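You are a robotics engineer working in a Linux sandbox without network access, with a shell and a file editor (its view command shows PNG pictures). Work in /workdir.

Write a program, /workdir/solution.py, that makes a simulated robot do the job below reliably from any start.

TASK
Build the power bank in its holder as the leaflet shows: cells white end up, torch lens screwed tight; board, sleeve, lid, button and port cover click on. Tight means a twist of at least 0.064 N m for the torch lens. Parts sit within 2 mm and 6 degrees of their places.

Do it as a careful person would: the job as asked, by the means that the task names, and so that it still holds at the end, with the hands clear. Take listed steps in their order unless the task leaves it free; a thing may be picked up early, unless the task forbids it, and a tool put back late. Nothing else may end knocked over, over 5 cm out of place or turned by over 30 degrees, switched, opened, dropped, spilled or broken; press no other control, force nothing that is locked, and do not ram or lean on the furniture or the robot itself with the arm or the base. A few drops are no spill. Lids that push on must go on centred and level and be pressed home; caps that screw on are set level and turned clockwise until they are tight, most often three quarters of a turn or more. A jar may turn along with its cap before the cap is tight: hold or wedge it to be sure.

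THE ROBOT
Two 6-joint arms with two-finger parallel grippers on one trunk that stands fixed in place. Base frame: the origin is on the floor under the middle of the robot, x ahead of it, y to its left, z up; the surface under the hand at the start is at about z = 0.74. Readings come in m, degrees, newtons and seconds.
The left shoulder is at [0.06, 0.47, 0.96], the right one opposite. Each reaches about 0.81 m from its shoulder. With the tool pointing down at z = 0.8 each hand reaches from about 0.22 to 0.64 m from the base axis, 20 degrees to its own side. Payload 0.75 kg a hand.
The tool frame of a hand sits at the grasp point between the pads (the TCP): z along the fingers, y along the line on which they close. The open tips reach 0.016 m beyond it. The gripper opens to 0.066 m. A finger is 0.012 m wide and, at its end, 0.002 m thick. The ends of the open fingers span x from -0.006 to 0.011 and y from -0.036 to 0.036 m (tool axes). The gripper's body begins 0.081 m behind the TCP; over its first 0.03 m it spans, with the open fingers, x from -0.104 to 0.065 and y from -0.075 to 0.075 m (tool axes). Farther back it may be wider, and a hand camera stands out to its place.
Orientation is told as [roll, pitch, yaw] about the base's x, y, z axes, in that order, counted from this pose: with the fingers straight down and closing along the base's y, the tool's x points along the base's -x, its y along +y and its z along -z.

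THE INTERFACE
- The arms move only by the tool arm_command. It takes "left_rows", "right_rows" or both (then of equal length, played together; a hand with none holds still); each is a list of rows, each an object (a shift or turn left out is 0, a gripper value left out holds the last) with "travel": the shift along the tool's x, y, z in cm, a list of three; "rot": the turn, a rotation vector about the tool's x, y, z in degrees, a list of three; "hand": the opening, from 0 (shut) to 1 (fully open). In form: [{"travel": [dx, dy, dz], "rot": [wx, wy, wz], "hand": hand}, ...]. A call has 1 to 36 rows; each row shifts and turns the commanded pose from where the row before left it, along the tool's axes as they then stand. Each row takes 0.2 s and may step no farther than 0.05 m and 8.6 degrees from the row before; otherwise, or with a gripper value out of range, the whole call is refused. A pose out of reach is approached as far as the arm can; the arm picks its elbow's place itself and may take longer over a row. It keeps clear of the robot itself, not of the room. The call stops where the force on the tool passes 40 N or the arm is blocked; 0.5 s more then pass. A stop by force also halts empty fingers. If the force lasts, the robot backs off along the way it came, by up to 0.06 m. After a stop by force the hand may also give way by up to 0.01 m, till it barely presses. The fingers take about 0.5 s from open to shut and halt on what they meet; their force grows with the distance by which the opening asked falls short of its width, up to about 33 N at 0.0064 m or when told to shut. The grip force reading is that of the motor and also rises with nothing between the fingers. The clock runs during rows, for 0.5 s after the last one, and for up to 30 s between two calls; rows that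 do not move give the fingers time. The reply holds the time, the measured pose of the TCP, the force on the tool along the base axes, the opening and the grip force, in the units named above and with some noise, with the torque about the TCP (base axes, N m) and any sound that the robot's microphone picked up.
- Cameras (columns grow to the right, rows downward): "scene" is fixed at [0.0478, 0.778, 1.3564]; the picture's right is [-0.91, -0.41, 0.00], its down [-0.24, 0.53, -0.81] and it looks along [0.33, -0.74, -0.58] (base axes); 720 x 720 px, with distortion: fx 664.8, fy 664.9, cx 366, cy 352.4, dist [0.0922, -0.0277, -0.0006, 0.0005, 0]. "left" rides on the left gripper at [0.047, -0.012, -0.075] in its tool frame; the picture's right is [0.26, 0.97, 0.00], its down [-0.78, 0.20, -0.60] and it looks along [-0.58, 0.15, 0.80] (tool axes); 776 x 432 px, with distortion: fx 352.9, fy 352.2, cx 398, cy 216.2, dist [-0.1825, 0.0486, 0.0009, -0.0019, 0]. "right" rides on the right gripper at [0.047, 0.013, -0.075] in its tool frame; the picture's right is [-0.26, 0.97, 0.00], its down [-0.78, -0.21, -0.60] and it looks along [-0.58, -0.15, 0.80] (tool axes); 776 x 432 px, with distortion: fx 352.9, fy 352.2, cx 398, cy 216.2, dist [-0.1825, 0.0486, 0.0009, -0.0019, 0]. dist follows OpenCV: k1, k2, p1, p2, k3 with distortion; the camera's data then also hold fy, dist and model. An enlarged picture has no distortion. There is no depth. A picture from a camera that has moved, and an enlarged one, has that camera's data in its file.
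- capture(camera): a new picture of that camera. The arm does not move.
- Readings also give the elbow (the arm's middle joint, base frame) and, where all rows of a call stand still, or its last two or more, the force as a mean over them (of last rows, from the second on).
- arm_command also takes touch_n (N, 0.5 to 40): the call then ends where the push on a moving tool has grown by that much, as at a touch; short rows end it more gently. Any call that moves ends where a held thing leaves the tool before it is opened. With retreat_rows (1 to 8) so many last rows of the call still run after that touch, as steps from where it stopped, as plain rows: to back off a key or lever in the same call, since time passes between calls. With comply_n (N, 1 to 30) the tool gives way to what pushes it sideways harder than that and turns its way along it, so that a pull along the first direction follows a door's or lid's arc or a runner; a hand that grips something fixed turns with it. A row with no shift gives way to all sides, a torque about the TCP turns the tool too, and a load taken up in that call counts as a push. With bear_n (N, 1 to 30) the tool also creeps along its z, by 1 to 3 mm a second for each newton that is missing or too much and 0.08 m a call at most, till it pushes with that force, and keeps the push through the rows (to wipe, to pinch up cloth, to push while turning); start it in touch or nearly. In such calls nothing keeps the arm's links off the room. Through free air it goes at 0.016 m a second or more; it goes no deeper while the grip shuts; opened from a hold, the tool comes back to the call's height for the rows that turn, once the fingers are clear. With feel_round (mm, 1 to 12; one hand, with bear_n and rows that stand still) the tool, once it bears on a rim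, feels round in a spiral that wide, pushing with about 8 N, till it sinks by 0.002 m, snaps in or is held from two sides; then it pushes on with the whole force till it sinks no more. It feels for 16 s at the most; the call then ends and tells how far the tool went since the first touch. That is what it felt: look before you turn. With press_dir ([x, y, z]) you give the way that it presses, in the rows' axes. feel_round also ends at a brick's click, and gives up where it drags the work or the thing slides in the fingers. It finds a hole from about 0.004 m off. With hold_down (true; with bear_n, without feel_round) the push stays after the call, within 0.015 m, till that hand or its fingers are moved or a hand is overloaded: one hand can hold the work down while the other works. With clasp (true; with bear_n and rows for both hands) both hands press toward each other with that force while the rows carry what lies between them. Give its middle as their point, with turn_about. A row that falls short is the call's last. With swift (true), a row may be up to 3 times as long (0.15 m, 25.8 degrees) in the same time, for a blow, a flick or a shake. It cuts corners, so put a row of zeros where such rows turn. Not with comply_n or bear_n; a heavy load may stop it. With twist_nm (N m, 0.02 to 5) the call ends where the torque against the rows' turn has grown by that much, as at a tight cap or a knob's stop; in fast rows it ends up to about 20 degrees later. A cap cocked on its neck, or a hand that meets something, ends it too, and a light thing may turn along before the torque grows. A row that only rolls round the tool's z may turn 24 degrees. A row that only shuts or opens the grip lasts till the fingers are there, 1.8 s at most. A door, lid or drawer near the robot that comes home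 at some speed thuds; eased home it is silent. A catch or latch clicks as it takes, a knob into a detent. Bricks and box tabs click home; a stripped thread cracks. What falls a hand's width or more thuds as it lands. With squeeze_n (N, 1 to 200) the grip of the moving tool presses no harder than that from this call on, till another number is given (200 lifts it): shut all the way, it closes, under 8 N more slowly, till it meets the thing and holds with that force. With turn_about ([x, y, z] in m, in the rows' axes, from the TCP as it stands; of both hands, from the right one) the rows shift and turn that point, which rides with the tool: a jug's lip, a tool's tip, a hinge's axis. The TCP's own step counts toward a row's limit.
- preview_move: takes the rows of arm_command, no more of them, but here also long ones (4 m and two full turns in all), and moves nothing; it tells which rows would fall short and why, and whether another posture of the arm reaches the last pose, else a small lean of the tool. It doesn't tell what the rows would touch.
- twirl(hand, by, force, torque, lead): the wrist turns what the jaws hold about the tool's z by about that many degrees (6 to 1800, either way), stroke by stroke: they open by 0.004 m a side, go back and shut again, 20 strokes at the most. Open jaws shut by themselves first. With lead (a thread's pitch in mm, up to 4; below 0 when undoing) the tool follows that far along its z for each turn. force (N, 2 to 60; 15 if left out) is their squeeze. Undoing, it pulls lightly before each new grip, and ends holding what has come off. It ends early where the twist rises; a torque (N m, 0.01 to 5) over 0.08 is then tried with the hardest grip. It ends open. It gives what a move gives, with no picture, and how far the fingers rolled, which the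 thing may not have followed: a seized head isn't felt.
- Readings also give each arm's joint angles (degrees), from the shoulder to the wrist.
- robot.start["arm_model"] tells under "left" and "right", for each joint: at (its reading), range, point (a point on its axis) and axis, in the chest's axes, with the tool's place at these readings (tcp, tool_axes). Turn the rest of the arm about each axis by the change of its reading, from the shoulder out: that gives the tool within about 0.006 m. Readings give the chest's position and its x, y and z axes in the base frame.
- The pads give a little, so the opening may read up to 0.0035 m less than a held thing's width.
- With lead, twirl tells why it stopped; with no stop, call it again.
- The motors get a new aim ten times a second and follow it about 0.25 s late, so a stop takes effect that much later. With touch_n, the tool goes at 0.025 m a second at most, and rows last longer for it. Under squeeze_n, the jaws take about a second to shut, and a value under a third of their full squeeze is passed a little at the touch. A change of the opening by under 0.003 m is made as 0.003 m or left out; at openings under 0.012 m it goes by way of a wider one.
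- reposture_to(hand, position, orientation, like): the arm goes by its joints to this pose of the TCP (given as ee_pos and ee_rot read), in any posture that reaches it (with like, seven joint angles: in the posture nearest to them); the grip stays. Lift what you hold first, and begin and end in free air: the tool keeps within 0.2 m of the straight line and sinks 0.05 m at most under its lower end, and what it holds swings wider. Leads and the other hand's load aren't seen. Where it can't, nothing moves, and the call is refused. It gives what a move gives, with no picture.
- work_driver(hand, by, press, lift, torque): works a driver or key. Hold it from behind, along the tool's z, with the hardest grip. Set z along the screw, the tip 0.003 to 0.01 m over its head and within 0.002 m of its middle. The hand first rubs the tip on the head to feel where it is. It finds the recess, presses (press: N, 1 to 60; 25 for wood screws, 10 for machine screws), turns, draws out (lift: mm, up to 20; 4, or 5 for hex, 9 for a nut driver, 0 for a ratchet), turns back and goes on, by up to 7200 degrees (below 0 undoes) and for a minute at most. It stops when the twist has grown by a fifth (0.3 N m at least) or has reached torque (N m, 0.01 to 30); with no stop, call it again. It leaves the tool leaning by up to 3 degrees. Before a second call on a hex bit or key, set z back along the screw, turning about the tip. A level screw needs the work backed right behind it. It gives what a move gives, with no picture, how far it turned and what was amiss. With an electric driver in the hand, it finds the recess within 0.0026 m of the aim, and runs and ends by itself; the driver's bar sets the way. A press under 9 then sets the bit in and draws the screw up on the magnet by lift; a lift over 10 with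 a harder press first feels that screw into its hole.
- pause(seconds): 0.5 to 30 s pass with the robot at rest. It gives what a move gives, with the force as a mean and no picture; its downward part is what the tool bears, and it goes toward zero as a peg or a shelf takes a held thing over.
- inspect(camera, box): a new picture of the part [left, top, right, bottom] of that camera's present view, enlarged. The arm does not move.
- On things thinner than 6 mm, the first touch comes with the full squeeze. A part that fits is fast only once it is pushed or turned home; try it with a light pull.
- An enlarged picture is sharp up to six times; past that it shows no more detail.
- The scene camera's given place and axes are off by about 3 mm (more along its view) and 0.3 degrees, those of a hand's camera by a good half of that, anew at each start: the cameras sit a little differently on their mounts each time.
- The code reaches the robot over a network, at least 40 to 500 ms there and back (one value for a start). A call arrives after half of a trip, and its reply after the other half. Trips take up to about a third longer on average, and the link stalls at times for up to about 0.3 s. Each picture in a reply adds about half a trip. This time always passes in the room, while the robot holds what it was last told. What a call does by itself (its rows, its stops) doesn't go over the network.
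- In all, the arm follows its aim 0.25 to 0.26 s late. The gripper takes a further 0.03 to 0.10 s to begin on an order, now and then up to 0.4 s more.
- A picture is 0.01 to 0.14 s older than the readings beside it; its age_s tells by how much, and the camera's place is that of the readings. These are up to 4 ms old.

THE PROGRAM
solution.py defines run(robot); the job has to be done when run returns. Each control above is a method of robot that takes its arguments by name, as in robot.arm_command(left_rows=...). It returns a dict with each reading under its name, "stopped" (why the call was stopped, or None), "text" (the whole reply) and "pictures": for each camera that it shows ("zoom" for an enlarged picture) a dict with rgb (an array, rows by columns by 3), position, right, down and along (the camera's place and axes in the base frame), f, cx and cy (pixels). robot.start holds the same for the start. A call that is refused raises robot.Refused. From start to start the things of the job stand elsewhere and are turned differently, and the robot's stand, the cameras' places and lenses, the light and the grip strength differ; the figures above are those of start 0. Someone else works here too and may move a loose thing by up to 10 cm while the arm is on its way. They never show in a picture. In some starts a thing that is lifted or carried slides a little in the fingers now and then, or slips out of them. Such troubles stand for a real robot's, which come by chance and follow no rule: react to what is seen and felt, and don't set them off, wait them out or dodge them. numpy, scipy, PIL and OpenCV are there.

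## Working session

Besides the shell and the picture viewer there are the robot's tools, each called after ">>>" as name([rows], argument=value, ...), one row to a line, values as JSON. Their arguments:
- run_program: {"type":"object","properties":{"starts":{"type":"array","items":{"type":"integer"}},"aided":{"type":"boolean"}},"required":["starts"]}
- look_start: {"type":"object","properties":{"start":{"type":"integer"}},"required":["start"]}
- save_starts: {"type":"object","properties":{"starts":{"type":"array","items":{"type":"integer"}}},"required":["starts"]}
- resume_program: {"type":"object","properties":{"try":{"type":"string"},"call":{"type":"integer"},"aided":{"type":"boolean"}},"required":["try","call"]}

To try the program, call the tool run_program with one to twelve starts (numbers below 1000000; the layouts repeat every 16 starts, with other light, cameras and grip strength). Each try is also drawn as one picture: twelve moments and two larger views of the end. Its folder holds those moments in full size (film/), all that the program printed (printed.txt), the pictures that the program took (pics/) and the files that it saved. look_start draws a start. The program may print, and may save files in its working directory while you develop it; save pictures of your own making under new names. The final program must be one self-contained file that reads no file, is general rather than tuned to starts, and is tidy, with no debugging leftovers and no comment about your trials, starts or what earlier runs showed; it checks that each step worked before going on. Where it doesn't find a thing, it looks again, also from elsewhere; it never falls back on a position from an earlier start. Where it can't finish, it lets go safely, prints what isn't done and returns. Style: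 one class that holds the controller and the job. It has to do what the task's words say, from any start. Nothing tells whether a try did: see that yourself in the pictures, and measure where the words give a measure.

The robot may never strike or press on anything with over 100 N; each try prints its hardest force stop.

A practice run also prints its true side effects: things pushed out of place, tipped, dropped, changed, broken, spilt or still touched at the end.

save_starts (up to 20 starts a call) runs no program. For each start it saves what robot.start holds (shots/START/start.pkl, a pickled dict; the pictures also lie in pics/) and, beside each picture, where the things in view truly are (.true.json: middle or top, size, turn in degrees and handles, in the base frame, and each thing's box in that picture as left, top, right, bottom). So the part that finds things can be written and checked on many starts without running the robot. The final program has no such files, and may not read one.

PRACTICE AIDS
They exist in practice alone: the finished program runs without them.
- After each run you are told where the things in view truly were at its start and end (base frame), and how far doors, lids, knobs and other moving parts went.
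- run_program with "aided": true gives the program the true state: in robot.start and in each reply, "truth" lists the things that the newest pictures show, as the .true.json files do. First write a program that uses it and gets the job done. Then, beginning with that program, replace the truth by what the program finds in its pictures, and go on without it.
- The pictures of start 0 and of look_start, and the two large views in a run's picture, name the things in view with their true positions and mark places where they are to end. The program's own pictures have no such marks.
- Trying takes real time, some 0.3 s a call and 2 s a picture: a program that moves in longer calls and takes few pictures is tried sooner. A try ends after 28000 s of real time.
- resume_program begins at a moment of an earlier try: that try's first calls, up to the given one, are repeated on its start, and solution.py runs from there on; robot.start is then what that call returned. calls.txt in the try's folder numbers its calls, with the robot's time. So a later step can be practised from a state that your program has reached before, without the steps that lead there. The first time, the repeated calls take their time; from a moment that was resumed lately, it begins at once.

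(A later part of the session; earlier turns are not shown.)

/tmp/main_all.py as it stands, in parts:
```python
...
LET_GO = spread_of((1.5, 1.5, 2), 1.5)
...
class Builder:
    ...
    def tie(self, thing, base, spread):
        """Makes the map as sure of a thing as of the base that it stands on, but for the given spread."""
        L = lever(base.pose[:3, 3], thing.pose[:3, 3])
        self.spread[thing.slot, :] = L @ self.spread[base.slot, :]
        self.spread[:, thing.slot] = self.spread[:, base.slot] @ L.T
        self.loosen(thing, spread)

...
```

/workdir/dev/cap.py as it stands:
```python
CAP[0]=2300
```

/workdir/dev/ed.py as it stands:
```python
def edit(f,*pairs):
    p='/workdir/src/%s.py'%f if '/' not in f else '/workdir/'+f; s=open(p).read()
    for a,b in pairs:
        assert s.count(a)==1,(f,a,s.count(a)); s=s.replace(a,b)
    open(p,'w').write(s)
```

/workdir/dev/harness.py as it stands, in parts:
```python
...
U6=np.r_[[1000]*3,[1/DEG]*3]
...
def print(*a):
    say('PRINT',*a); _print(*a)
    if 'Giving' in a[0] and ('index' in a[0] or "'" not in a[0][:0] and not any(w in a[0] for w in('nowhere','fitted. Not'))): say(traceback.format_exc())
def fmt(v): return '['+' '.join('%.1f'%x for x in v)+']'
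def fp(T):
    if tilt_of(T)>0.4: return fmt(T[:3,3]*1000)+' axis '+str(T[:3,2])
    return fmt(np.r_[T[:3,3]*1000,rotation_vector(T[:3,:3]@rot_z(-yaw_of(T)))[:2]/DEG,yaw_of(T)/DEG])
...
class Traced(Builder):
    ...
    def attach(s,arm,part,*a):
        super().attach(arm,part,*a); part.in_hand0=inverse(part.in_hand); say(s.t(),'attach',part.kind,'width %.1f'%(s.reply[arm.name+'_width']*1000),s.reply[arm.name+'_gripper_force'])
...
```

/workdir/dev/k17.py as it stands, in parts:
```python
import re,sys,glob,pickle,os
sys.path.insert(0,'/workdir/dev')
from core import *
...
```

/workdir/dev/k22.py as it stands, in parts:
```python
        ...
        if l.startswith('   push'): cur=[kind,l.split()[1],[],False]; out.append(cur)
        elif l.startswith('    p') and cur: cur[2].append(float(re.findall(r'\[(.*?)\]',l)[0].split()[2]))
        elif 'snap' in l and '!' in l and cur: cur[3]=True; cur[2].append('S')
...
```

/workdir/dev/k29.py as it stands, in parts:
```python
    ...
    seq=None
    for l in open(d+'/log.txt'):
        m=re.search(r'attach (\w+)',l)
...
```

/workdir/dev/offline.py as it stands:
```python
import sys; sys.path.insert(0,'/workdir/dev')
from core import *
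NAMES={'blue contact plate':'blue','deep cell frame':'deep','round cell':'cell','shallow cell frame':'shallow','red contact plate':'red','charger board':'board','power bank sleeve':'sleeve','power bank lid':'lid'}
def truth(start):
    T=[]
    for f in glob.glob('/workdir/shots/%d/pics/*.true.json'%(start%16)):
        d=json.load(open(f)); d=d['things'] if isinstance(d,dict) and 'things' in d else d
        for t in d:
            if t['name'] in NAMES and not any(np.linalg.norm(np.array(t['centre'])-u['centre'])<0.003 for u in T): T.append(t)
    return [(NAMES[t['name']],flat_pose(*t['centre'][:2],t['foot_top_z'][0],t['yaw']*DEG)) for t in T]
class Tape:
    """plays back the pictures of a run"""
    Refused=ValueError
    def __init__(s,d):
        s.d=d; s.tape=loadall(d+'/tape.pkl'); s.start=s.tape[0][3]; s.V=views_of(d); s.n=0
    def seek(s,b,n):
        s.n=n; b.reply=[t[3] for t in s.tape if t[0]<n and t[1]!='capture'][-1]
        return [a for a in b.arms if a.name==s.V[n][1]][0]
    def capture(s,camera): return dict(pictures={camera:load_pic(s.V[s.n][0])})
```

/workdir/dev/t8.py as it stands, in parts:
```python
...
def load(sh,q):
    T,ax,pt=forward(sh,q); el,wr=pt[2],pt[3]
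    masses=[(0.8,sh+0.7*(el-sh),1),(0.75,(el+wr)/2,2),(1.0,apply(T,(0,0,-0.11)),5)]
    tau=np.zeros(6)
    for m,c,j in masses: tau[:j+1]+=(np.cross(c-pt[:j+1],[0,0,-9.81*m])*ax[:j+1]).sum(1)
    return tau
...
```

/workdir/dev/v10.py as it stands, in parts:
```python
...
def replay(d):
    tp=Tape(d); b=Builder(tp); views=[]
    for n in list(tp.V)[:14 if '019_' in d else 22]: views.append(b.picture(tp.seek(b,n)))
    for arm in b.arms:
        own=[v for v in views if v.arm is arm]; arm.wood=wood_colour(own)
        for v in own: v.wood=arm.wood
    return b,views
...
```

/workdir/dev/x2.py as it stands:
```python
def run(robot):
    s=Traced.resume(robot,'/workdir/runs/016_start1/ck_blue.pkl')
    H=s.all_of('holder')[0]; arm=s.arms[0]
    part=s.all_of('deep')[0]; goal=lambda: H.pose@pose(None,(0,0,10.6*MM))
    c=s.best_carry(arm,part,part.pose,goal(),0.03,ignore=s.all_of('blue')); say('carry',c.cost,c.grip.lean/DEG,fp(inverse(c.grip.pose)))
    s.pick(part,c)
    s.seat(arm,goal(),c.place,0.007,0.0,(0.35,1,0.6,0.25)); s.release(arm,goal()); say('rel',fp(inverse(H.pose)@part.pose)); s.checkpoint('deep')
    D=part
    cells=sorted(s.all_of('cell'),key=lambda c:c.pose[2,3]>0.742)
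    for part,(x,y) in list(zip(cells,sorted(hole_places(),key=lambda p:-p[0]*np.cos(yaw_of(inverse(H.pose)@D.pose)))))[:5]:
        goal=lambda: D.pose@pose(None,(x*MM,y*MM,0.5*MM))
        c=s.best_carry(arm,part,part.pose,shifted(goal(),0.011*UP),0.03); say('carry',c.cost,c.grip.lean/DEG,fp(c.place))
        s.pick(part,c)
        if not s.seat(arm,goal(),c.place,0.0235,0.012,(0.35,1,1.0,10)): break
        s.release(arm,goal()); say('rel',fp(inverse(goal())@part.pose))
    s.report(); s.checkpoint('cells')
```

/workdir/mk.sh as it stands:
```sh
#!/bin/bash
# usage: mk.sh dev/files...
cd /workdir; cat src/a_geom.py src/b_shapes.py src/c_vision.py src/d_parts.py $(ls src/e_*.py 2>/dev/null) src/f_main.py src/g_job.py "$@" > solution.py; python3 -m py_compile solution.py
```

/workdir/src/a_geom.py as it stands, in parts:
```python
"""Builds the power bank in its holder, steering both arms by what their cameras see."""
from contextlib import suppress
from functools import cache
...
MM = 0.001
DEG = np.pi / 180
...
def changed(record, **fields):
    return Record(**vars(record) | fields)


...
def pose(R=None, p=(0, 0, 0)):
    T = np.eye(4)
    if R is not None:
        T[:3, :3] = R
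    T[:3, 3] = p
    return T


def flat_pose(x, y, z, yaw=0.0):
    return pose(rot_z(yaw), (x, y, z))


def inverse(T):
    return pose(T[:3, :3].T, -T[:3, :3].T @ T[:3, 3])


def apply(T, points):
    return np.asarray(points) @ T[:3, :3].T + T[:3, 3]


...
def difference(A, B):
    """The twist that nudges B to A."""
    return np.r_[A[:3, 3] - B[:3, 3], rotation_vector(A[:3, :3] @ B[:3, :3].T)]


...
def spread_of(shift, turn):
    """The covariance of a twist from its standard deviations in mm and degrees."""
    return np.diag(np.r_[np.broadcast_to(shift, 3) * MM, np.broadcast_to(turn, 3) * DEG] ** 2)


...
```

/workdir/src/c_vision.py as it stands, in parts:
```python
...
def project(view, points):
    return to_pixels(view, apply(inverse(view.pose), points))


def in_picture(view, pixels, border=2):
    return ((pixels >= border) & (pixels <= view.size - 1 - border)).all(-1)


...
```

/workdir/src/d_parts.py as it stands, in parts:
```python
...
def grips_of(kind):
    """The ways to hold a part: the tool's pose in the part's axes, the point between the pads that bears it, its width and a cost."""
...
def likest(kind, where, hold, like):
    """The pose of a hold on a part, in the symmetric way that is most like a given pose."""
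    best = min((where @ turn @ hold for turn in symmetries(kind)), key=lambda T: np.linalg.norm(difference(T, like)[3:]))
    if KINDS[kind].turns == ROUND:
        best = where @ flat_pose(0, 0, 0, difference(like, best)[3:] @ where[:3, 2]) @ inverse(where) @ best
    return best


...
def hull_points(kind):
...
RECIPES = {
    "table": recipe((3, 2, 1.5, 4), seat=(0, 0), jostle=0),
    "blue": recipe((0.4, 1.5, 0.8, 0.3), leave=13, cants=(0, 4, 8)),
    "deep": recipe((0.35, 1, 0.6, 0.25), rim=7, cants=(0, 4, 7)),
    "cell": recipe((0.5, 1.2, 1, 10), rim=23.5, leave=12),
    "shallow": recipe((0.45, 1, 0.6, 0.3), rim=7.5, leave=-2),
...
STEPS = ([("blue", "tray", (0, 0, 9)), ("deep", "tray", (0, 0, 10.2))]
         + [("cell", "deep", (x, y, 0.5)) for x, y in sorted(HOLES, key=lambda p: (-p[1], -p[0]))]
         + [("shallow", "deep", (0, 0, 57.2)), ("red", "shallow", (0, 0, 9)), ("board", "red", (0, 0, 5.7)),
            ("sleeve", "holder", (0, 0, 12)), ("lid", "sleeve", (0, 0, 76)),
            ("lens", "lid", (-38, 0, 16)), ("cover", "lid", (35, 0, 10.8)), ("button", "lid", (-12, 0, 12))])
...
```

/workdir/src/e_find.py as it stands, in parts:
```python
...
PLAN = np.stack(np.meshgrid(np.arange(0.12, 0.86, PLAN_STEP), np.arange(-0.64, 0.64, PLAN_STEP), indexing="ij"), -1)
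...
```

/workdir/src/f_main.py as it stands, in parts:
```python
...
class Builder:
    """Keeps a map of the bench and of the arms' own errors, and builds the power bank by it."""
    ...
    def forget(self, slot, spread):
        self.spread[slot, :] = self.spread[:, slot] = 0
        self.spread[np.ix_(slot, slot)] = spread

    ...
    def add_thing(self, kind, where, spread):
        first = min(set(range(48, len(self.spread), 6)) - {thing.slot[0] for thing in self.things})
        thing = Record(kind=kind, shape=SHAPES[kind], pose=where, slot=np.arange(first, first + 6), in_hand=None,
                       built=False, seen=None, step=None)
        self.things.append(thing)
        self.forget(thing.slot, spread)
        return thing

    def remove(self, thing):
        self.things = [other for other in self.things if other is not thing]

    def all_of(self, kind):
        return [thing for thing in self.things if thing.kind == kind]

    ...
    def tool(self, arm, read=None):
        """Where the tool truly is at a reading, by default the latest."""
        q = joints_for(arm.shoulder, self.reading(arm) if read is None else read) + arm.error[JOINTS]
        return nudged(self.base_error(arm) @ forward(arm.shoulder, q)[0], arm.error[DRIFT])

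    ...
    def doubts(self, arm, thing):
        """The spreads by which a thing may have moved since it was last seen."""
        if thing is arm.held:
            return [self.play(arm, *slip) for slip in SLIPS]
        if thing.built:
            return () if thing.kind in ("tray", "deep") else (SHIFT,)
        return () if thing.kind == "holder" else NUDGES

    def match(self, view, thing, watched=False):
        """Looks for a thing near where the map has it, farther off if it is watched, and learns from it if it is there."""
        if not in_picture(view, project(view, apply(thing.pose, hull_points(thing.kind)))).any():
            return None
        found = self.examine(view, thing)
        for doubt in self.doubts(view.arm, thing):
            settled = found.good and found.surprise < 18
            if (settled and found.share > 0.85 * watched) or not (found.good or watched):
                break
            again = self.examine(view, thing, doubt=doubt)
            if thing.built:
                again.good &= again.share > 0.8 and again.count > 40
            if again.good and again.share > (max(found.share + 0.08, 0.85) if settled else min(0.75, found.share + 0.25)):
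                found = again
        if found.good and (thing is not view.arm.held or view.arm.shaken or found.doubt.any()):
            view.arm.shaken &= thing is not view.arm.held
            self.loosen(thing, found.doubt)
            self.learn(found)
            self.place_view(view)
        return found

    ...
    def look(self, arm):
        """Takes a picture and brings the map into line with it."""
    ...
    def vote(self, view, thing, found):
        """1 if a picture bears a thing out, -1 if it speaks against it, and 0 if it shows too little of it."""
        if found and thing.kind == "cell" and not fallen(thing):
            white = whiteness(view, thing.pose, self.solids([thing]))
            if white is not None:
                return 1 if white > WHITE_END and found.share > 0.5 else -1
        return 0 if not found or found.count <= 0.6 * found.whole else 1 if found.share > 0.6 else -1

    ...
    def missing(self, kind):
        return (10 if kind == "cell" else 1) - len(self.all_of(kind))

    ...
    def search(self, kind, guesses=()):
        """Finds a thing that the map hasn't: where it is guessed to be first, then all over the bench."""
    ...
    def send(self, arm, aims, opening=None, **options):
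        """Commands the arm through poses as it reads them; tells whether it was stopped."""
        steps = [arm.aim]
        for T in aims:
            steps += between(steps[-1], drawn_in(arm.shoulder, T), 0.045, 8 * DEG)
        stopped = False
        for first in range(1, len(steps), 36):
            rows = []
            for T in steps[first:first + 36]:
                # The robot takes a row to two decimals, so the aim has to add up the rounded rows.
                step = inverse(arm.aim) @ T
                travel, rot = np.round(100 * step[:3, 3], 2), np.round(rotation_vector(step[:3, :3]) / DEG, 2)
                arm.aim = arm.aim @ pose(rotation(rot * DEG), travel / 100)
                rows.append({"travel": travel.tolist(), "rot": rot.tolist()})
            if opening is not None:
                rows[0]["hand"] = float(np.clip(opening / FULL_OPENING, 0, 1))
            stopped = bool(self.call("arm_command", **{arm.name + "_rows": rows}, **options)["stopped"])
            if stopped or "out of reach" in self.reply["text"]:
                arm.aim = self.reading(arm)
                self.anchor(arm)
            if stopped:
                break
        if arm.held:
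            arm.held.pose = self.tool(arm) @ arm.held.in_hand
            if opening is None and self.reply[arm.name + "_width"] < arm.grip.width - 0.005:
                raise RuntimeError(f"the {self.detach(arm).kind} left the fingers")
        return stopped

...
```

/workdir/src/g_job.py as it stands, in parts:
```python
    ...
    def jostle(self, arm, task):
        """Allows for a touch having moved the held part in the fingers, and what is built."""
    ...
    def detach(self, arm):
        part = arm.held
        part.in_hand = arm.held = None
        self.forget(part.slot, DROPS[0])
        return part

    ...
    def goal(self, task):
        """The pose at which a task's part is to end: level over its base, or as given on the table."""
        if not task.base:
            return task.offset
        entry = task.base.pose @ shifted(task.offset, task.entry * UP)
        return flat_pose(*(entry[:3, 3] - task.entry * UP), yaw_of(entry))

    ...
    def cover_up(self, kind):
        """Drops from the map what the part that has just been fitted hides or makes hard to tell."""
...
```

```bash
cd /workdir; cat > /tmp/e2.py <<'E'
import sys; sys.path.insert(0,'/workdir/dev')
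from ed import edit
edit('a_geom',('from contextlib import suppress','import re\nfrom contextlib import suppress'))
edit('f_main',
('found.count <= 0.6 * found.whole else','found.count <= 0.4 * found.whole else'),
('''            if thing.built:
                again.good &= again.share > 0.8 and again.count > 40
            if again.good and again.share > (max(found.share + 0.08, 0.85) if settled else min(0.75, found.share + 0.25)):
                found = again
''','''            if thing.built:
                again.good &= again.share > 0.8 and again.count > 40
            jump = np.linalg.norm(apply(again.pose, hull) - apply(thing.pose, hull), axis=1).max() / MM
            if again.good and again.share > (found.share + 0.01 * jump + (0.05 if settled else -0.1) if found.good else min(0.75, found.share + 0.25)):
                found = again
'''),
('''        if not in_picture(view, project(view, apply(thing.pose, hull_points(thing.kind)))).any():
''','''        hull = hull_points(thing.kind)
        if not in_picture(view, project(view, apply(thing.pose, hull))).any():
'''),
)
E
python3 /tmp/e2.py
cat > dev/replay.py <<'E'
# replay.py RUN_DIR [last_n] : the present filter on a run's pictures, following its log
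import sys,re; sys.path.insert(0,'/workdir/dev')
from offline import *
d=sys.argv[1]; last=int(sys.argv[2]) if len(sys.argv)>2 else 1e9
n0,state,reply=pickle.load(open(d+'/ck_blue.pkl','rb'))
t=Tape(d); b=Builder.__new__(Builder); b.__dict__.update(state); b.robot=t; b.reply=reply
for a in b.arms: a.shaken=False
steps=list(STEPS); part=task=arm=None; pend=None; seen=set()
def task_of(step): return changed(RECIPES[step[0]],kind=step[0],base=b.all_of(step[1])[0],offset=pose(None,np.array(step[2])*MM))
def setreply(n): b.reply=[x[3] for x in t.tape if x[0]<=n and x[1]!='capture'][-1]
lost=False
for l in open(d+'/log.txt'):
    m=re.match(r'(\d+) \d+s (\w+)(.*)',l)
    if l.startswith('    f') and arm and arm.held: b.jostle(arm,task)
    if l.startswith('PRINT'):
        print(l.strip())
        if 'left the' in l and arm.held: b.detach(arm); lost=True
    if not m or int(m.group(1))<n0: continue
    n,what,rest=int(m.group(1)),m.group(2),m.group(3)
    if n>last: break
    if what in('PLAN','EARLY') and 'NONE' not in rest:
        rest=rest.replace(' PLAN',''); kind=rest.split()[0]; p=np.array(re.search(r'\[(.*?)\]',rest).group(1).split()[:3],float)/1000
        new=min(b.all_of(kind),key=lambda x:np.linalg.norm(x.pose[:3,3]-p))
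        if pend is not None and (new is not pend or kind=='cell' and 0): pend.built=True; b.cover_up(steps.pop(0)[0])
        pend=None; part=new; arm=b.arms[0 if ' left' in rest else 1]
        if 'direct' in rest:
            while steps[0][0]!=kind: steps.pop(0)
            task=task_of(steps[0])
        else:
            o=np.array(re.findall(r'\[(.*?)\]',rest)[1].split(),float); task=changed(RECIPES['table'],base=None,offset=flat_pose(*o[:3]/1000,o[-1]*DEG))
        b.watched=[part,task_of(steps[0]).base]
    elif what=='attach':
        setreply(n); T=b.tool(arm)
        if part.kind=='lens' and pend: continue
        g=min(grips_of(part.kind),key=lambda g:np.linalg.norm(difference(likest(part.kind,part.pose,g.pose,T),T)*U6))
        b.attach(arm,part,g); h0=inverse(part.in_hand); pend=None; print(n,'attach',part.kind)
    elif what=='ROUND':
        if part in b.things or 1: b.remove(part); pend=None
    elif what=='FOUND' or what=='SURVEY':
        k=min(k for k in t.V if k>n) if any(k>n for k in t.V) else None
        if k:
          for kind,T,g,h in t.V[k][5]:
            if kind!='tray' and b.missing(kind)>0 and all(np.linalg.norm((T-x.pose)[:3,3])>0.008 for x in b.all_of(kind)) and kind==part.kind: b.add_thing(kind,T,spread_of(1,1))
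    elif what=='look' and n in t.V:
        a=t.seek(b,n)
        if a.held and not any(x[3] for x in t.V[n][5]):
            b.detach(a); part.pose=b.goal(task); b.forget(part.slot,LET_GO)
            if task.base: b.tie(part,task.base,LET_GO); pend=part
        b.look(a)
        s=' '.join('%s%s%s:%d/%.2f/%.0f'%(x.kind,'' if x.seen.good else '?','!'*int(x.seen.doubt.any()),x.seen.count,x.seen.share,x.seen.surprise) for x in b.things if x.seen and (any(x is w for w in b.watched) or x.seen.doubt.any()))
        if a.held: print(n,'H',s,fmt(difference(inverse(a.held.in_hand),h0)*U6),'was',rest[rest.find('hand[')+4:].strip())
        else: print(n,'L',s)
    elif what in('REL','SEC'): print(n,what,part.kind,fp(inverse(b.goal(task))@part.pose),'was',rest.strip()[:60])
E
mkdir -p dev/rp; (for s in 87 80 81 82 83 84; do python3 dev/replay.py runs/031_start$s > dev/rp/$s.txt 2>&1; done) & (for s in 88 89 85 86 90 91; do python3 dev/replay.py runs/031_start$s > dev/rp/$s.txt 2>&1; done) & sleep 240; wc -l dev/rp/*; tail -n 3 dev/rp/87.txt dev/rp/88.txt
```

```text
   103 dev/rp/80.txt
    47 dev/rp/81.txt
    97 dev/rp/82.txt
   227 dev/rp/83.txt
   259 dev/rp/84.txt
   269 dev/rp/85.txt
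   255 dev/rp/86.txt
    54 dev/rp/87.txt
   144 dev/rp/88.txt
    95 dev/rp/89.txt
   343 dev/rp/90.txt
   286 dev/rp/91.txt
  2179 total
==> dev/rp/87.txt <==
    if part in b.things or 1: b.remove(part); pend=None
       ^^^^^^^^^^^^^^^^
ValueError: The truth value of an array with more than one element is ambiguous. Use a.any() or a.all()

==> dev/rp/88.txt <==
    if part in b.things or 1: b.remove(part); pend=None
       ^^^^^^^^^^^^^^^^
ValueError: The truth value of an array with more than one element is ambiguous. Use a.any() or a.all()
```

```bash
cd /workdir; sed -i 's/if part in b.things or 1: //' dev/replay.py; tail -qn 1 dev/rp/*.txt | cut -c1-100; (for s in 87 80 81; do python3 dev/replay.py runs/031_start$s > dev/rp/$s.txt 2>&1; done) & (for s in 88 89 82 85 86; do python3 dev/replay.py runs/031_start$s > dev/rp/$s.txt 2>&1; done) ; wait; wc -l dev/rp/*; tail -qn 1 dev/rp/*.txt | cut -c1-100
```

```text
ValueError: The truth value of an array with more than one element is ambiguous. Use a.any() or a.al
ValueError: The truth value of an array with more than one element is ambiguous. Use a.any() or a.al
ValueError: The truth value of an array with more than one element is ambiguous. Use a.any() or a.al
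PRINT The power bank is built.
PRINT The power bank is built.
PRINT The power bank is built.
PRINT The power bank is built.
ValueError: The truth value of an array with more than one element is ambiguous. Use a.any() or a.al
ValueError: The truth value of an array with more than one element is ambiguous. Use a.any() or a.al
ValueError: The truth value of an array with more than one element is ambiguous. Use a.any() or a.al
PRINT The power bank is built.
PRINT The power bank is built.
   196 dev/rp/80.txt
   292 dev/rp/81.txt
   335 dev/rp/82.txt
   227 dev/rp/83.txt
   259 dev/rp/84.txt
   269 dev/rp/85.txt
   255 dev/rp/86.txt
   413 dev/rp/87.txt
   308 dev/rp/88.txt
   190 dev/rp/89.txt
   343 dev/rp/90.txt
   286 dev/rp/91.txt
  3373 total
PRINT Giving up: the cell couldn't be fitted. Not fitted: cell, shallow, red, board, sleeve, lid, le
PRINT Giving up: the sleeve is nowhere to be seen. Not fitted: sleeve, lid, lens, cover, button.
PRINT The power bank is built.
PRINT The power bank is built.
PRINT The power bank is built.
PRINT The power bank is built.
PRINT The power bank is built.
1412 H holder:22/0.91/0 sleeve!:245/0.92/4 [-0.3 -0.2 0.3 1.2 0.2 0.3] was [-0.3 -0.2 0.3 1.2 0.2 0.
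PRINT The power bank is built.
PRINT Giving up: the cell couldn't be fitted. Not fitted: cell, cell, shallow, red, board, sleeve, l
PRINT The power bank is built.
PRINT The power bank is built.
```

```bash
cd /workdir; cat > dev/k31.py <<'E'
import sys,re,numpy as np,collections
S=collections.defaultdict(list)
for f in sys.argv[1:]:
    kind=None; shown=0
    for l in open(f):
        m=re.search(r'attach (\w+)',l)
        if m: kind=m.group(1); shown=0
        m=re.match(r'(\d+) H (.*) \[(.*)\] was \[(.*)\]',l)
        if m:
            a,b=(np.array(m.group(k).split(),float) for k in (3,4))
            own=re.findall(kind+r'(\??!?):(\d+)/(\S+)/(\d+)',m.group(2))
            if own: S[kind].append([float(x) for x in own[0][1:]]+['!' in own[0][0],'?' in own[0][0]])
            if (np.linalg.norm((a-b)[:3])>1.8 or np.linalg.norm((a-b)[3:5])>3) and shown<1 and kind not in('cover','button'): shown+=1; print(f[-6:-4],l.strip()[:150])
for k,v in S.items(): v=np.array(v); print(k,len(v),'count',np.percentile(v[:,0],[5,50]),'share',np.percentile(v[:,1],[2,10,50]).round(2),'doubt %d bad %d'%(v[:,3].sum(),v[:,4].sum()))
E
python3 dev/k31.py dev/rp/*.txt
```

```text
80 254 H deep:124/0.84/1 cell:36/0.97/0 [-0.3 -0.3 -0.2 0.3 -1.1 0.0] was [1.1 -2.7 -0.6 23.3 15.6 1.5]
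80 276 H deep:159/0.79/0 cell:30/0.93/0 [-0.3 -0.2 0.2 0.3 -0.7 -0.0] was [1.1 -2.0 2.7 19.8 20.9 1.9]
81 315 H deep:122/0.64/0 cell:29/0.93/0 [-0.1 -0.2 -0.0 -0.3 0.2 -0.0] was [-1.2 0.7 2.6 1.2 3.1 0.5]
81 640 H board:77/0.87/6 [0.1 0.8 -0.3 0.3 -0.6 0.5] was [0.3 1.0 1.6 1.9 0.0 0.1]
82 328 H deep:25/0.80/2 cell:75/1.00/3 [0.1 0.1 0.6 -0.8 0.9 0.0] was [-0.3 0.0 0.5 -0.8 -3.4 -0.1]
82 733 H holder?:0/0.00/0 sleeve:341/0.90/1 [-0.1 0.5 0.5 -0.2 -0.7 0.1] was [1.8 0.4 0.4 -0.2 -0.6 0.1]
83 180 H deep:157/0.94/1 cell:57/0.98/1 [-0.1 0.2 0.1 -1.2 -1.5 0.0] was [-1.0 1.5 1.5 -3.3 -2.4 0.0]
83 270 H deep:117/0.65/2 cell:30/1.00/6 [0.1 0.1 0.0 -1.3 -0.8 0.0] was [-0.6 1.6 2.6 -0.1 0.1 0.7]
83 295 H deep:122/0.76/1 cell:30/1.00/0 [-0.2 0.3 -0.2 -2.0 -2.3 0.0] was [-1.3 1.3 1.3 -2.7 -2.9 0.0]
84 184 H deep:103/1.00/0 cell:55/0.98/1 [-0.2 0.2 -0.2 -0.5 -0.3 -0.0] was [-2.0 0.0 0.5 -0.7 -1.4 -0.2]
84 333 H deep:142/0.83/0 cell:31/0.90/0 [0.2 0.1 0.2 -0.5 0.7 0.0] was [-1.3 0.9 2.3 0.1 2.1 0.3]
85 284 H deep:124/0.62/4 cell:29/1.00/0 [-0.4 0.1 0.0 -1.0 0.2 -0.0] was [-1.3 0.4 2.2 -0.2 4.0 0.7]
87 116 H blue:130/0.98/43 tray?:0/0.00/0 [-1.5 0.4 1.3 -0.9 -4.7 -0.4] was [-2.5 0.1 -0.2 -0.2 -8.2 -0.1]
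87 356 H deep:119/0.80/1 cell:34/0.97/2 [-1.2 0.3 -0.4 -0.4 -1.6 -0.3] was [-3.4 -0.0 0.8 -0.7 0.4 0.5]
87 408 H deep?:0/0.00/0 cell!:54/0.80/8 [-1.0 0.6 -1.9 -2.3 -9.6 0.2] was [0.3 0.5 -2.8 -2.6 -5.9 2.0]
87 1103 H holder?:0/0.00/0 sleeve:328/0.83/16 [0.6 0.2 5.0 -0.1 -0.2 0.2] was [3.2 -0.0 5.7 -0.0 -0.4 0.2]
88 329 H cell:59/0.97/1 deep:178/0.95/0 [-0.1 0.3 0.1 0.0 -0.3 0.0] was [-1.3 1.2 1.8 1.3 2.2 0.9]
88 400 H cell:34/0.97/0 deep:67/0.73/2 [-0.1 0.4 -0.1 -0.6 0.4 -0.0] was [-2.0 1.1 1.2 0.1 2.2 0.8]
89 255 H deep:133/0.81/1 cell:38/0.92/0 [-0.2 -0.1 0.3 0.8 -0.8 0.0] was [1.8 -3.1 2.4 23.4 16.1 1.6]
89 314 H deep:157/0.75/0 cell:33/0.91/0 [0.3 0.1 0.1 -1.2 0.0 0.0] was [3.4 -1.1 3.5 6.1 26.5 1.4]
90 292 H deep:130/0.85/0 cell:36/0.97/1 [-0.6 0.1 -0.3 0.2 -0.5 -0.0] was [-1.6 -0.7 1.3 -1.6 1.3 0.8]
90 343 H deep:140/0.80/0 cell:35/0.89/0 [-0.1 0.4 -0.1 -0.3 -1.0 0.0] was [-1.8 0.2 1.8 -0.7 0.9 0.7]
91 220 H deep:157/0.94/0 cell!:60/0.90/0 [-0.1 0.3 -0.3 -0.6 -1.3 -0.0] was [-1.2 -0.4 1.6 -1.9 1.7 1.6]
blue 56 count [132. 206.] share [0.89 0.95 0.99] doubt 5 bad 0
deep 70 count [198.45 278.  ] share [0.86 0.9  0.96] doubt 1 bad 0
cell 545 count [29. 58.] share [0.8  0.89 0.97] doubt 50 bad 5
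shallow 53 count [226. 284.] share [0.77 0.8  0.9 ] doubt 0 bad 0
red 47 count [106.6 125. ] share [0.92 0.95 0.98] doubt 1 bad 0
sleeve 220 count [224.75 336.  ] share [0.79 0.83 0.93] doubt 13 bad 0
board 55 count [ 74.7 132. ] share [0.69 0.76 0.88] doubt 2 bad 0
lid 51 count [107. 145.] share [0.76 0.81 0.94] doubt 1 bad 0
lens 27 count [64. 66.] share [0.72 0.75 0.82] doubt 0 bad 0
cover 90 count [46.45 57.  ] share [0.78 0.89 1.  ] doubt 3 bad 0
button 56 count [16.75 25.  ] share [0.86 0.88 0.96] doubt 5 bad 0
```

```bash
cd /workdir; grep -h " H .*cell!" dev/rp/8[0-6].txt dev/rp/88.txt dev/rp/9*.txt | cut -c1-140 | head -40; grep -h -B1 -A2 "^116 " dev/rp/87.txt | cut -c1-140; echo; grep -h "H .*\(cover\|button\)!" dev/rp/*.txt | cut -c1-150; grep -h "REL cell" dev/rp/*.txt | awk '{gsub(/[\[\]]/,""); if ($4*$4+$5*$5>4 || $6*$6>4) print}' | head
```

```text
166 H deep?:0/0.00/0 rack!:109/0.96/0 cell!:77/0.88/0 cell!:76/0.78/2 cell:70/0.99/3 [-0.3 -0.3 -0.4 -0.1 -1.3 -0.0] was [-0.3 -0.4 -0.3 0.5
208 H cell!:31/1.00/1 cell:77/0.88/10 [0.6 -0.0 0.7 -0.6 2.2 0.1] was [0.4 -0.0 1.0 -0.6 1.5 0.1]
251 H deep?:0/0.00/0 rack!:65/1.00/1 cell!:17/0.88/0 cell!:78/0.77/3 cell:80/0.99/2 [-0.3 -0.3 -0.2 0.3 -1.1 0.0] was [-0.3 -0.4 -0.4 0.0 -1
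179 H deep?:0/0.00/0 rack!:59/0.92/0 cell!:77/0.88/1 cell!:77/0.87/1 cell!:80/0.81/2 cell:77/0.95/2 [-0.5 -0.0 -0.1 -0.2 -1.2 0.0] was [-0.6
187 H deep:156/0.88/1 cell!:77/0.87/0 [-0.5 -0.2 -0.4 -0.0 -1.4 0.0] was [-0.6 -0.1 -0.5 -0.2 -1.5 0.0]
266 H deep?:0/0.00/0 rack!:79/0.94/0 cell!:45/0.89/1 cell:80/0.99/3 [-0.6 -0.1 -0.0 0.6 -1.6 0.0] was [-0.9 0.2 0.4 0.6 -1.6 0.0]
271 H deep:136/0.88/2 cell!:56/0.89/1 [-0.8 0.4 0.6 -0.2 -1.0 0.0] was [-1.1 0.6 0.9 -0.1 -1.2 0.0]
354 H rack!:90/0.98/0 cell!:68/0.94/0 cell:78/0.85/3 [-0.2 -0.4 0.3 0.6 1.0 0.0] was [-0.2 -0.5 0.6 0.7 0.7 0.0]
167 H deep?:0/0.00/0 cell:77/0.97/1 cell!:77/0.83/2 cell!:66/0.92/0 [-0.1 -0.1 0.1 0.8 -0.1 -0.0] was [-0.1 -0.1 0.1 0.4 -0.5 0.0]
188 H deep?:0/0.00/0 rack!:101/0.92/1 cell:79/0.97/1 cell!:79/0.84/2 [-0.2 -0.1 0.1 0.7 -0.7 -0.0] was [-0.3 -0.1 0.1 0.0 -1.5 -0.0]
210 H deep?:0/0.00/0 rack!:59/0.95/1 cell!:39/0.97/0 cell:75/0.99/1 cell!:78/0.87/2 cell!:83/1.00/2 [-0.1 -0.1 -0.2 0.5 -0.7 -0.0] was [-0.1
232 H deep?:0/0.00/0 rack!:86/0.98/1 cell!:68/0.78/3 cell:81/0.98/1 [0.0 -0.1 0.1 0.2 -0.6 -0.0] was [-0.0 -0.2 -0.0 0.2 -0.6 -0.0]
175 H deep?:0/0.00/0 cell:83/1.00/6 cell!:71/0.83/1 [-0.1 0.2 0.0 -1.2 -1.5 0.0] was [-0.6 0.8 0.5 -2.8 -2.5 0.0]
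197 H deep?:0/0.00/0 cell!:72/0.83/1 cell:83/0.99/5 [-0.0 -0.0 -0.0 -0.9 -1.4 0.0] was [-0.2 0.2 0.2 -1.3 -1.7 -0.0]
200 H deep:159/0.67/2 cell!:52/0.94/1 [-0.3 0.6 0.7 -1.5 -1.2 0.0] was [-0.3 0.3 0.3 -1.1 -2.3 -0.0]
219 H deep:23/0.91/1 cell:82/0.91/2 cell!:82/0.91/1 cell!:90/0.81/1 cell!:26/1.00/1 [-0.1 0.1 -0.0 0.6 0.8 -0.0] was [-0.3 0.1 0.2 0.7 0.7 -
263 H deep?:0/0.00/0 cell!:66/0.85/1 cell:80/0.93/4 [0.1 0.1 0.0 -1.3 -0.8 0.0] was [-0.0 0.4 0.2 -2.6 -1.1 0.1]
137 H cell!:71/0.90/0 [-0.5 0.3 -0.5 -0.6 -0.3 0.0] was [-1.1 0.3 -0.4 -0.7 -0.6 -0.0]
177 H deep?:1/1.00/0 rack!:128/0.98/0 cell:63/0.98/1 cell!:45/1.00/1 [-0.2 0.1 -0.2 -0.5 -0.3 -0.0] was [-0.4 0.2 -0.1 -0.6 -0.5 0.0]
220 H deep:133/0.98/0 cell!:76/0.93/0 cell!:73/0.95/1 cell:65/0.97/0 [0.2 -0.0 -0.0 -0.3 0.2 -0.0] was [0.2 0.1 0.0 -0.3 0.2 -0.1]
283 H cell!:76/0.93/0 cell:80/1.00/1 [-0.4 -0.1 -0.4 0.2 -0.2 0.0] was [-0.9 -0.0 -0.1 0.1 -0.3 -0.0]
238 H deep:174/0.78/2 cell!:53/0.91/1 [-0.2 0.1 0.7 -0.7 0.1 0.0] was [0.0 -0.1 0.3 0.6 -0.6 -0.0]
290 H deep:132/0.61/1 cell!:41/0.93/5 [-0.6 0.1 -1.0 -0.0 -2.8 0.1] was [-1.8 0.6 0.7 -1.5 -1.0 1.5]
304 H deep?:0/0.00/0 rack!:72/0.97/1 cell!:78/0.86/3 cell:79/1.00/1 [0.1 -0.4 0.0 -0.1 -0.3 -0.0] was [0.1 -0.5 -0.2 -0.0 -0.3 -0.0]
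277 H deep:26/1.00/0 rack!:90/0.87/1 cell!:77/0.94/0 cell:79/0.99/0 cell!:77/0.74/1 [-0.1 -0.1 0.1 -0.3 -0.2 -0.0] was [-0.1 -0.0 0.3 -0.4 -
298 H deep?:0/0.00/0 cell:78/0.99/3 cell!:78/0.82/3 [-0.5 -0.0 -0.5 0.3 -1.1 0.0] was [-0.3 -0.1 -0.7 0.5 -1.0 -0.0]
251 H rack!:124/0.84/1 cell:81/0.99/1 cell!:41/0.98/1 deep:202/0.98/1 [-0.4 0.3 0.1 -0.5 0.4 -0.0] was [-0.5 0.2 0.2 -0.6 0.3 -0.1]
372 H cell!:75/0.99/2 cell:64/0.81/5 deep?:0/0.00/0 [-0.5 -1.1 -0.3 0.7 1.0 0.0] was [-0.7 -1.3 0.3 0.7 1.0 -0.0]
469 H cell!:83/0.88/0 deep:30/0.90/1 [-0.8 0.8 0.0 -0.8 -1.5 -0.1] was [-2.8 1.3 1.2 -0.1 -0.5 0.7]
218 H deep:24/0.96/1 rack!:154/0.99/1 cell:68/0.96/2 cell!:64/0.97/1 [0.1 0.3 0.1 -0.6 -0.7 0.0] was [-0.0 0.3 0.2 -0.5 -0.8 0.1]
240 H rack!:60/0.97/1 cell!:77/0.92/1 cell:85/0.95/2 [0.2 0.4 -0.4 -0.7 -0.7 0.0] was [0.4 0.5 -0.5 -0.7 -0.8 0.1]
245 H deep:121/0.85/0 cell!:58/0.91/1 [-0.4 0.4 0.1 -0.3 -1.0 0.0] was [-0.7 0.3 0.2 -0.1 -1.2 0.1]
171 H rack!:111/0.88/1 cell!:31/0.94/1 cell!:62/0.94/1 cell!:76/0.91/1 cell:83/0.98/3 [0.3 0.3 0.1 -0.1 -1.0 0.0] was [0.2 0.2 0.0 -0.4 -1.2
192 H deep:174/0.98/0 rack!:167/0.99/1 cell:71/0.89/3 cell!:72/0.96/1 [0.6 -0.1 0.2 0.7 -0.8 0.0] was [0.4 0.0 0.4 0.7 -1.2 0.1]
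213 H rack!:96/0.86/1 cell!:49/1.00/1 cell!:60/0.87/1 cell:84/0.90/1 cell!:32/1.00/1 [-0.2 0.2 0.1 -0.3 -0.8 -0.0] was [-0.2 0.1 -0.1 -0.1 -
220 H deep:157/0.94/0 cell!:60/0.90/0 [-0.1 0.3 -0.3 -0.6 -1.3 -0.0] was [-1.2 -0.4 1.6 -1.9 1.7 1.6]
232 H deep:148/0.88/0 cell!:66/0.86/12 [-0.5 0.1 -2.0 2.1 -7.3 0.0] was [-0.4 0.1 -2.3 2.5 -8.2 3.9]
114 attach blue
116 H blue:130/0.98/43 tray?:0/0.00/0 [-1.5 0.4 1.3 -0.9 -4.7 -0.4] was [-2.5 0.1 -0.2 -0.2 -8.2 -0.1]
120 H blue!:132/0.99/11 tray:53/1.00/0 [-2.9 0.1 -0.2 -0.2 -9.8 -0.2] was [-3.1 0.0 -0.3 -0.1 -10.1 -0.1]
122 H blue:132/0.96/1 tray:55/0.93/5 [-3.0 0.1 -0.2 -0.2 -9.8 -0.2] was [-3.1 -0.0 -0.6 -0.1 -10.4 -0.1]

719 H lid:94/0.78/2 button!:19/0.89/1 [0.3 -0.1 -1.3 -0.0 -0.0 0.0] was [0.4 -0.4 -0.9 0.9 0.9 0.0]
903 H lid:68/0.99/0 button!:25/0.96/0 [0.4 -0.2 -1.6 0.2 -0.1 -0.0] was [0.5 -0.1 -1.8 -0.3 0.1 -0.0]
788 H lid:83/0.99/7 button!:20/0.95/2 [0.3 -0.6 -1.2 -0.7 -0.2 -0.0] was [0.7 -0.7 -1.8 -1.1 -0.8 -0.0]
114 H deep:291/0.98/0 rack!:71/0.99/3 cover!:96/0.93/3 tray?:0/0.00/0 [-0.4 0.6 -0.5 -0.0 -0.2 0.0] was [-0.4 0.5 -0.6 -0.1 -0.2 0.0]
929 H lid:76/1.00/2 cover!:68/0.81/1 [-2.7 -1.2 -2.2 -0.0 -3.2 0.5] was [-0.0 -0.5 1.3 -0.1 -0.9 -0.0]
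931 H cover!:67/0.87/3 [-1.2 -1.2 -1.5 0.2 -0.5 0.4] was [-1.0 -0.6 -0.0 0.1 -3.5 0.4]
961 H lid:77/0.74/2 cover!:47/1.00/4 [2.2 0.3 -1.8 -0.2 1.3 -0.0] was [2.3 0.2 -2.3 -0.1 0.8 0.1]
1053 H lid:65/1.00/1 button!:26/0.96/2 [0.4 0.2 -1.8 -0.2 -0.6 -0.0] was [1.2 0.2 -3.5 0.9 4.4 -0.0]
1105 H lid:67/1.00/1 button!:25/0.96/0 [0.1 0.2 -2.2 -0.9 -2.1 0.0] was [1.2 0.2 -4.1 0.6 3.9 -0.0]
```

```bash
cd /workdir; python3 - <<'E'
import sys; sys.path.insert(0,'/workdir/dev')
from ed import edit
edit('f_main',('apply(again.pose, hull) - apply(thing.pose, hull)','apply(again.pose, hull) - apply(found.pose, hull)'))
E
./mk.sh dev/harness.py dev/cap.py; python3 dev/dry.py 0 | tail -4; cat dev/k14.py; grep -c "left the fingers" runs/02[5-9]*/log.txt runs/031*/log.txt | grep -v ":0"; grep -h "left the fingers" runs/02[5-9]*/log.txt runs/031*/log.txt | sort | uniq -c
```

```text
left err [0.0 0.0 0.0 0.0 0.0 0.0] [0.0 0.0 0.0 0.0 0.0 0.0] [0.0 0.0 0.0 0.0 0.0 0.0] [0.0 0.0 0.0 0.0 0.0 0.0]
right err [0.0 0.0 0.0 0.0 0.0 0.0] [0.0 0.0 0.0 0.0 0.0 0.0] [0.0 0.0 0.0 0.0 0.0 0.0] [0.0 0.0 0.0 0.0 0.0 0.0]
625 828s END cpu 23

import sys; sys.path.insert(0,'/workdir/dev')
from core import *
for d in sys.argv[1:]:
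    tape=loadall(d+'/tape.pkl'); last=None; grip=None
    for n,name,kw,r in tape:
        if name=='arm_command':
            h='left' if 'left_rows' in kw else 'right'
            if kw[h+'_rows'][0].get('hand')==0: grip=(n,r['t'],r[h+'_ee_pos'])
            if 'left the tool' in r['text']: print(d,n,'t',r['t'],'rows',len(kw[h+'_rows']),r['stopped'][:30],'from',last[h+'_ee_pos'],'to',r[h+'_ee_pos'],'w',r[h+'_width'],'grip',grip,[l for l in r['text'].split('\n') if 'heard' in l])
        if name!='capture': last=r
runs/026_start18/log.txt:3
runs/026_start29/log.txt:3
runs/027_start32/log.txt:3
runs/027_start35/log.txt:3
runs/027_start36/log.txt:3
runs/027_start38/log.txt:3
runs/027_start40/log.txt:3
runs/027_start41/log.txt:1
runs/028_start50/log.txt:1
runs/028_start52/log.txt:2
runs/028_start54/log.txt:2
runs/028_start57/log.txt:2
runs/031_start81/log.txt:4
runs/031_start82/log.txt:2
runs/031_start87/log.txt:1
runs/031_start88/log.txt:1
      7     raise RuntimeError(f"the {arm.held.kind} left the fingers")
      1 PRINT Trying again: the blue left the fingers.
     10 PRINT Trying again: the cell left the fingers.
      1 PRINT Trying again: the deep left the fingers.
      5 PRINT Trying again: the lens left the fingers.
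      1 PRINT Trying again: the red left the fingers.
      1 PRINT Trying again: the shallow left the fingers.
      4 PRINT Trying again: the sleeve left the fingers.
      1 RuntimeError: the blue left the fingers
      1 RuntimeError: the cell left the fingers
      5 RuntimeError: the lens left the fingers
```

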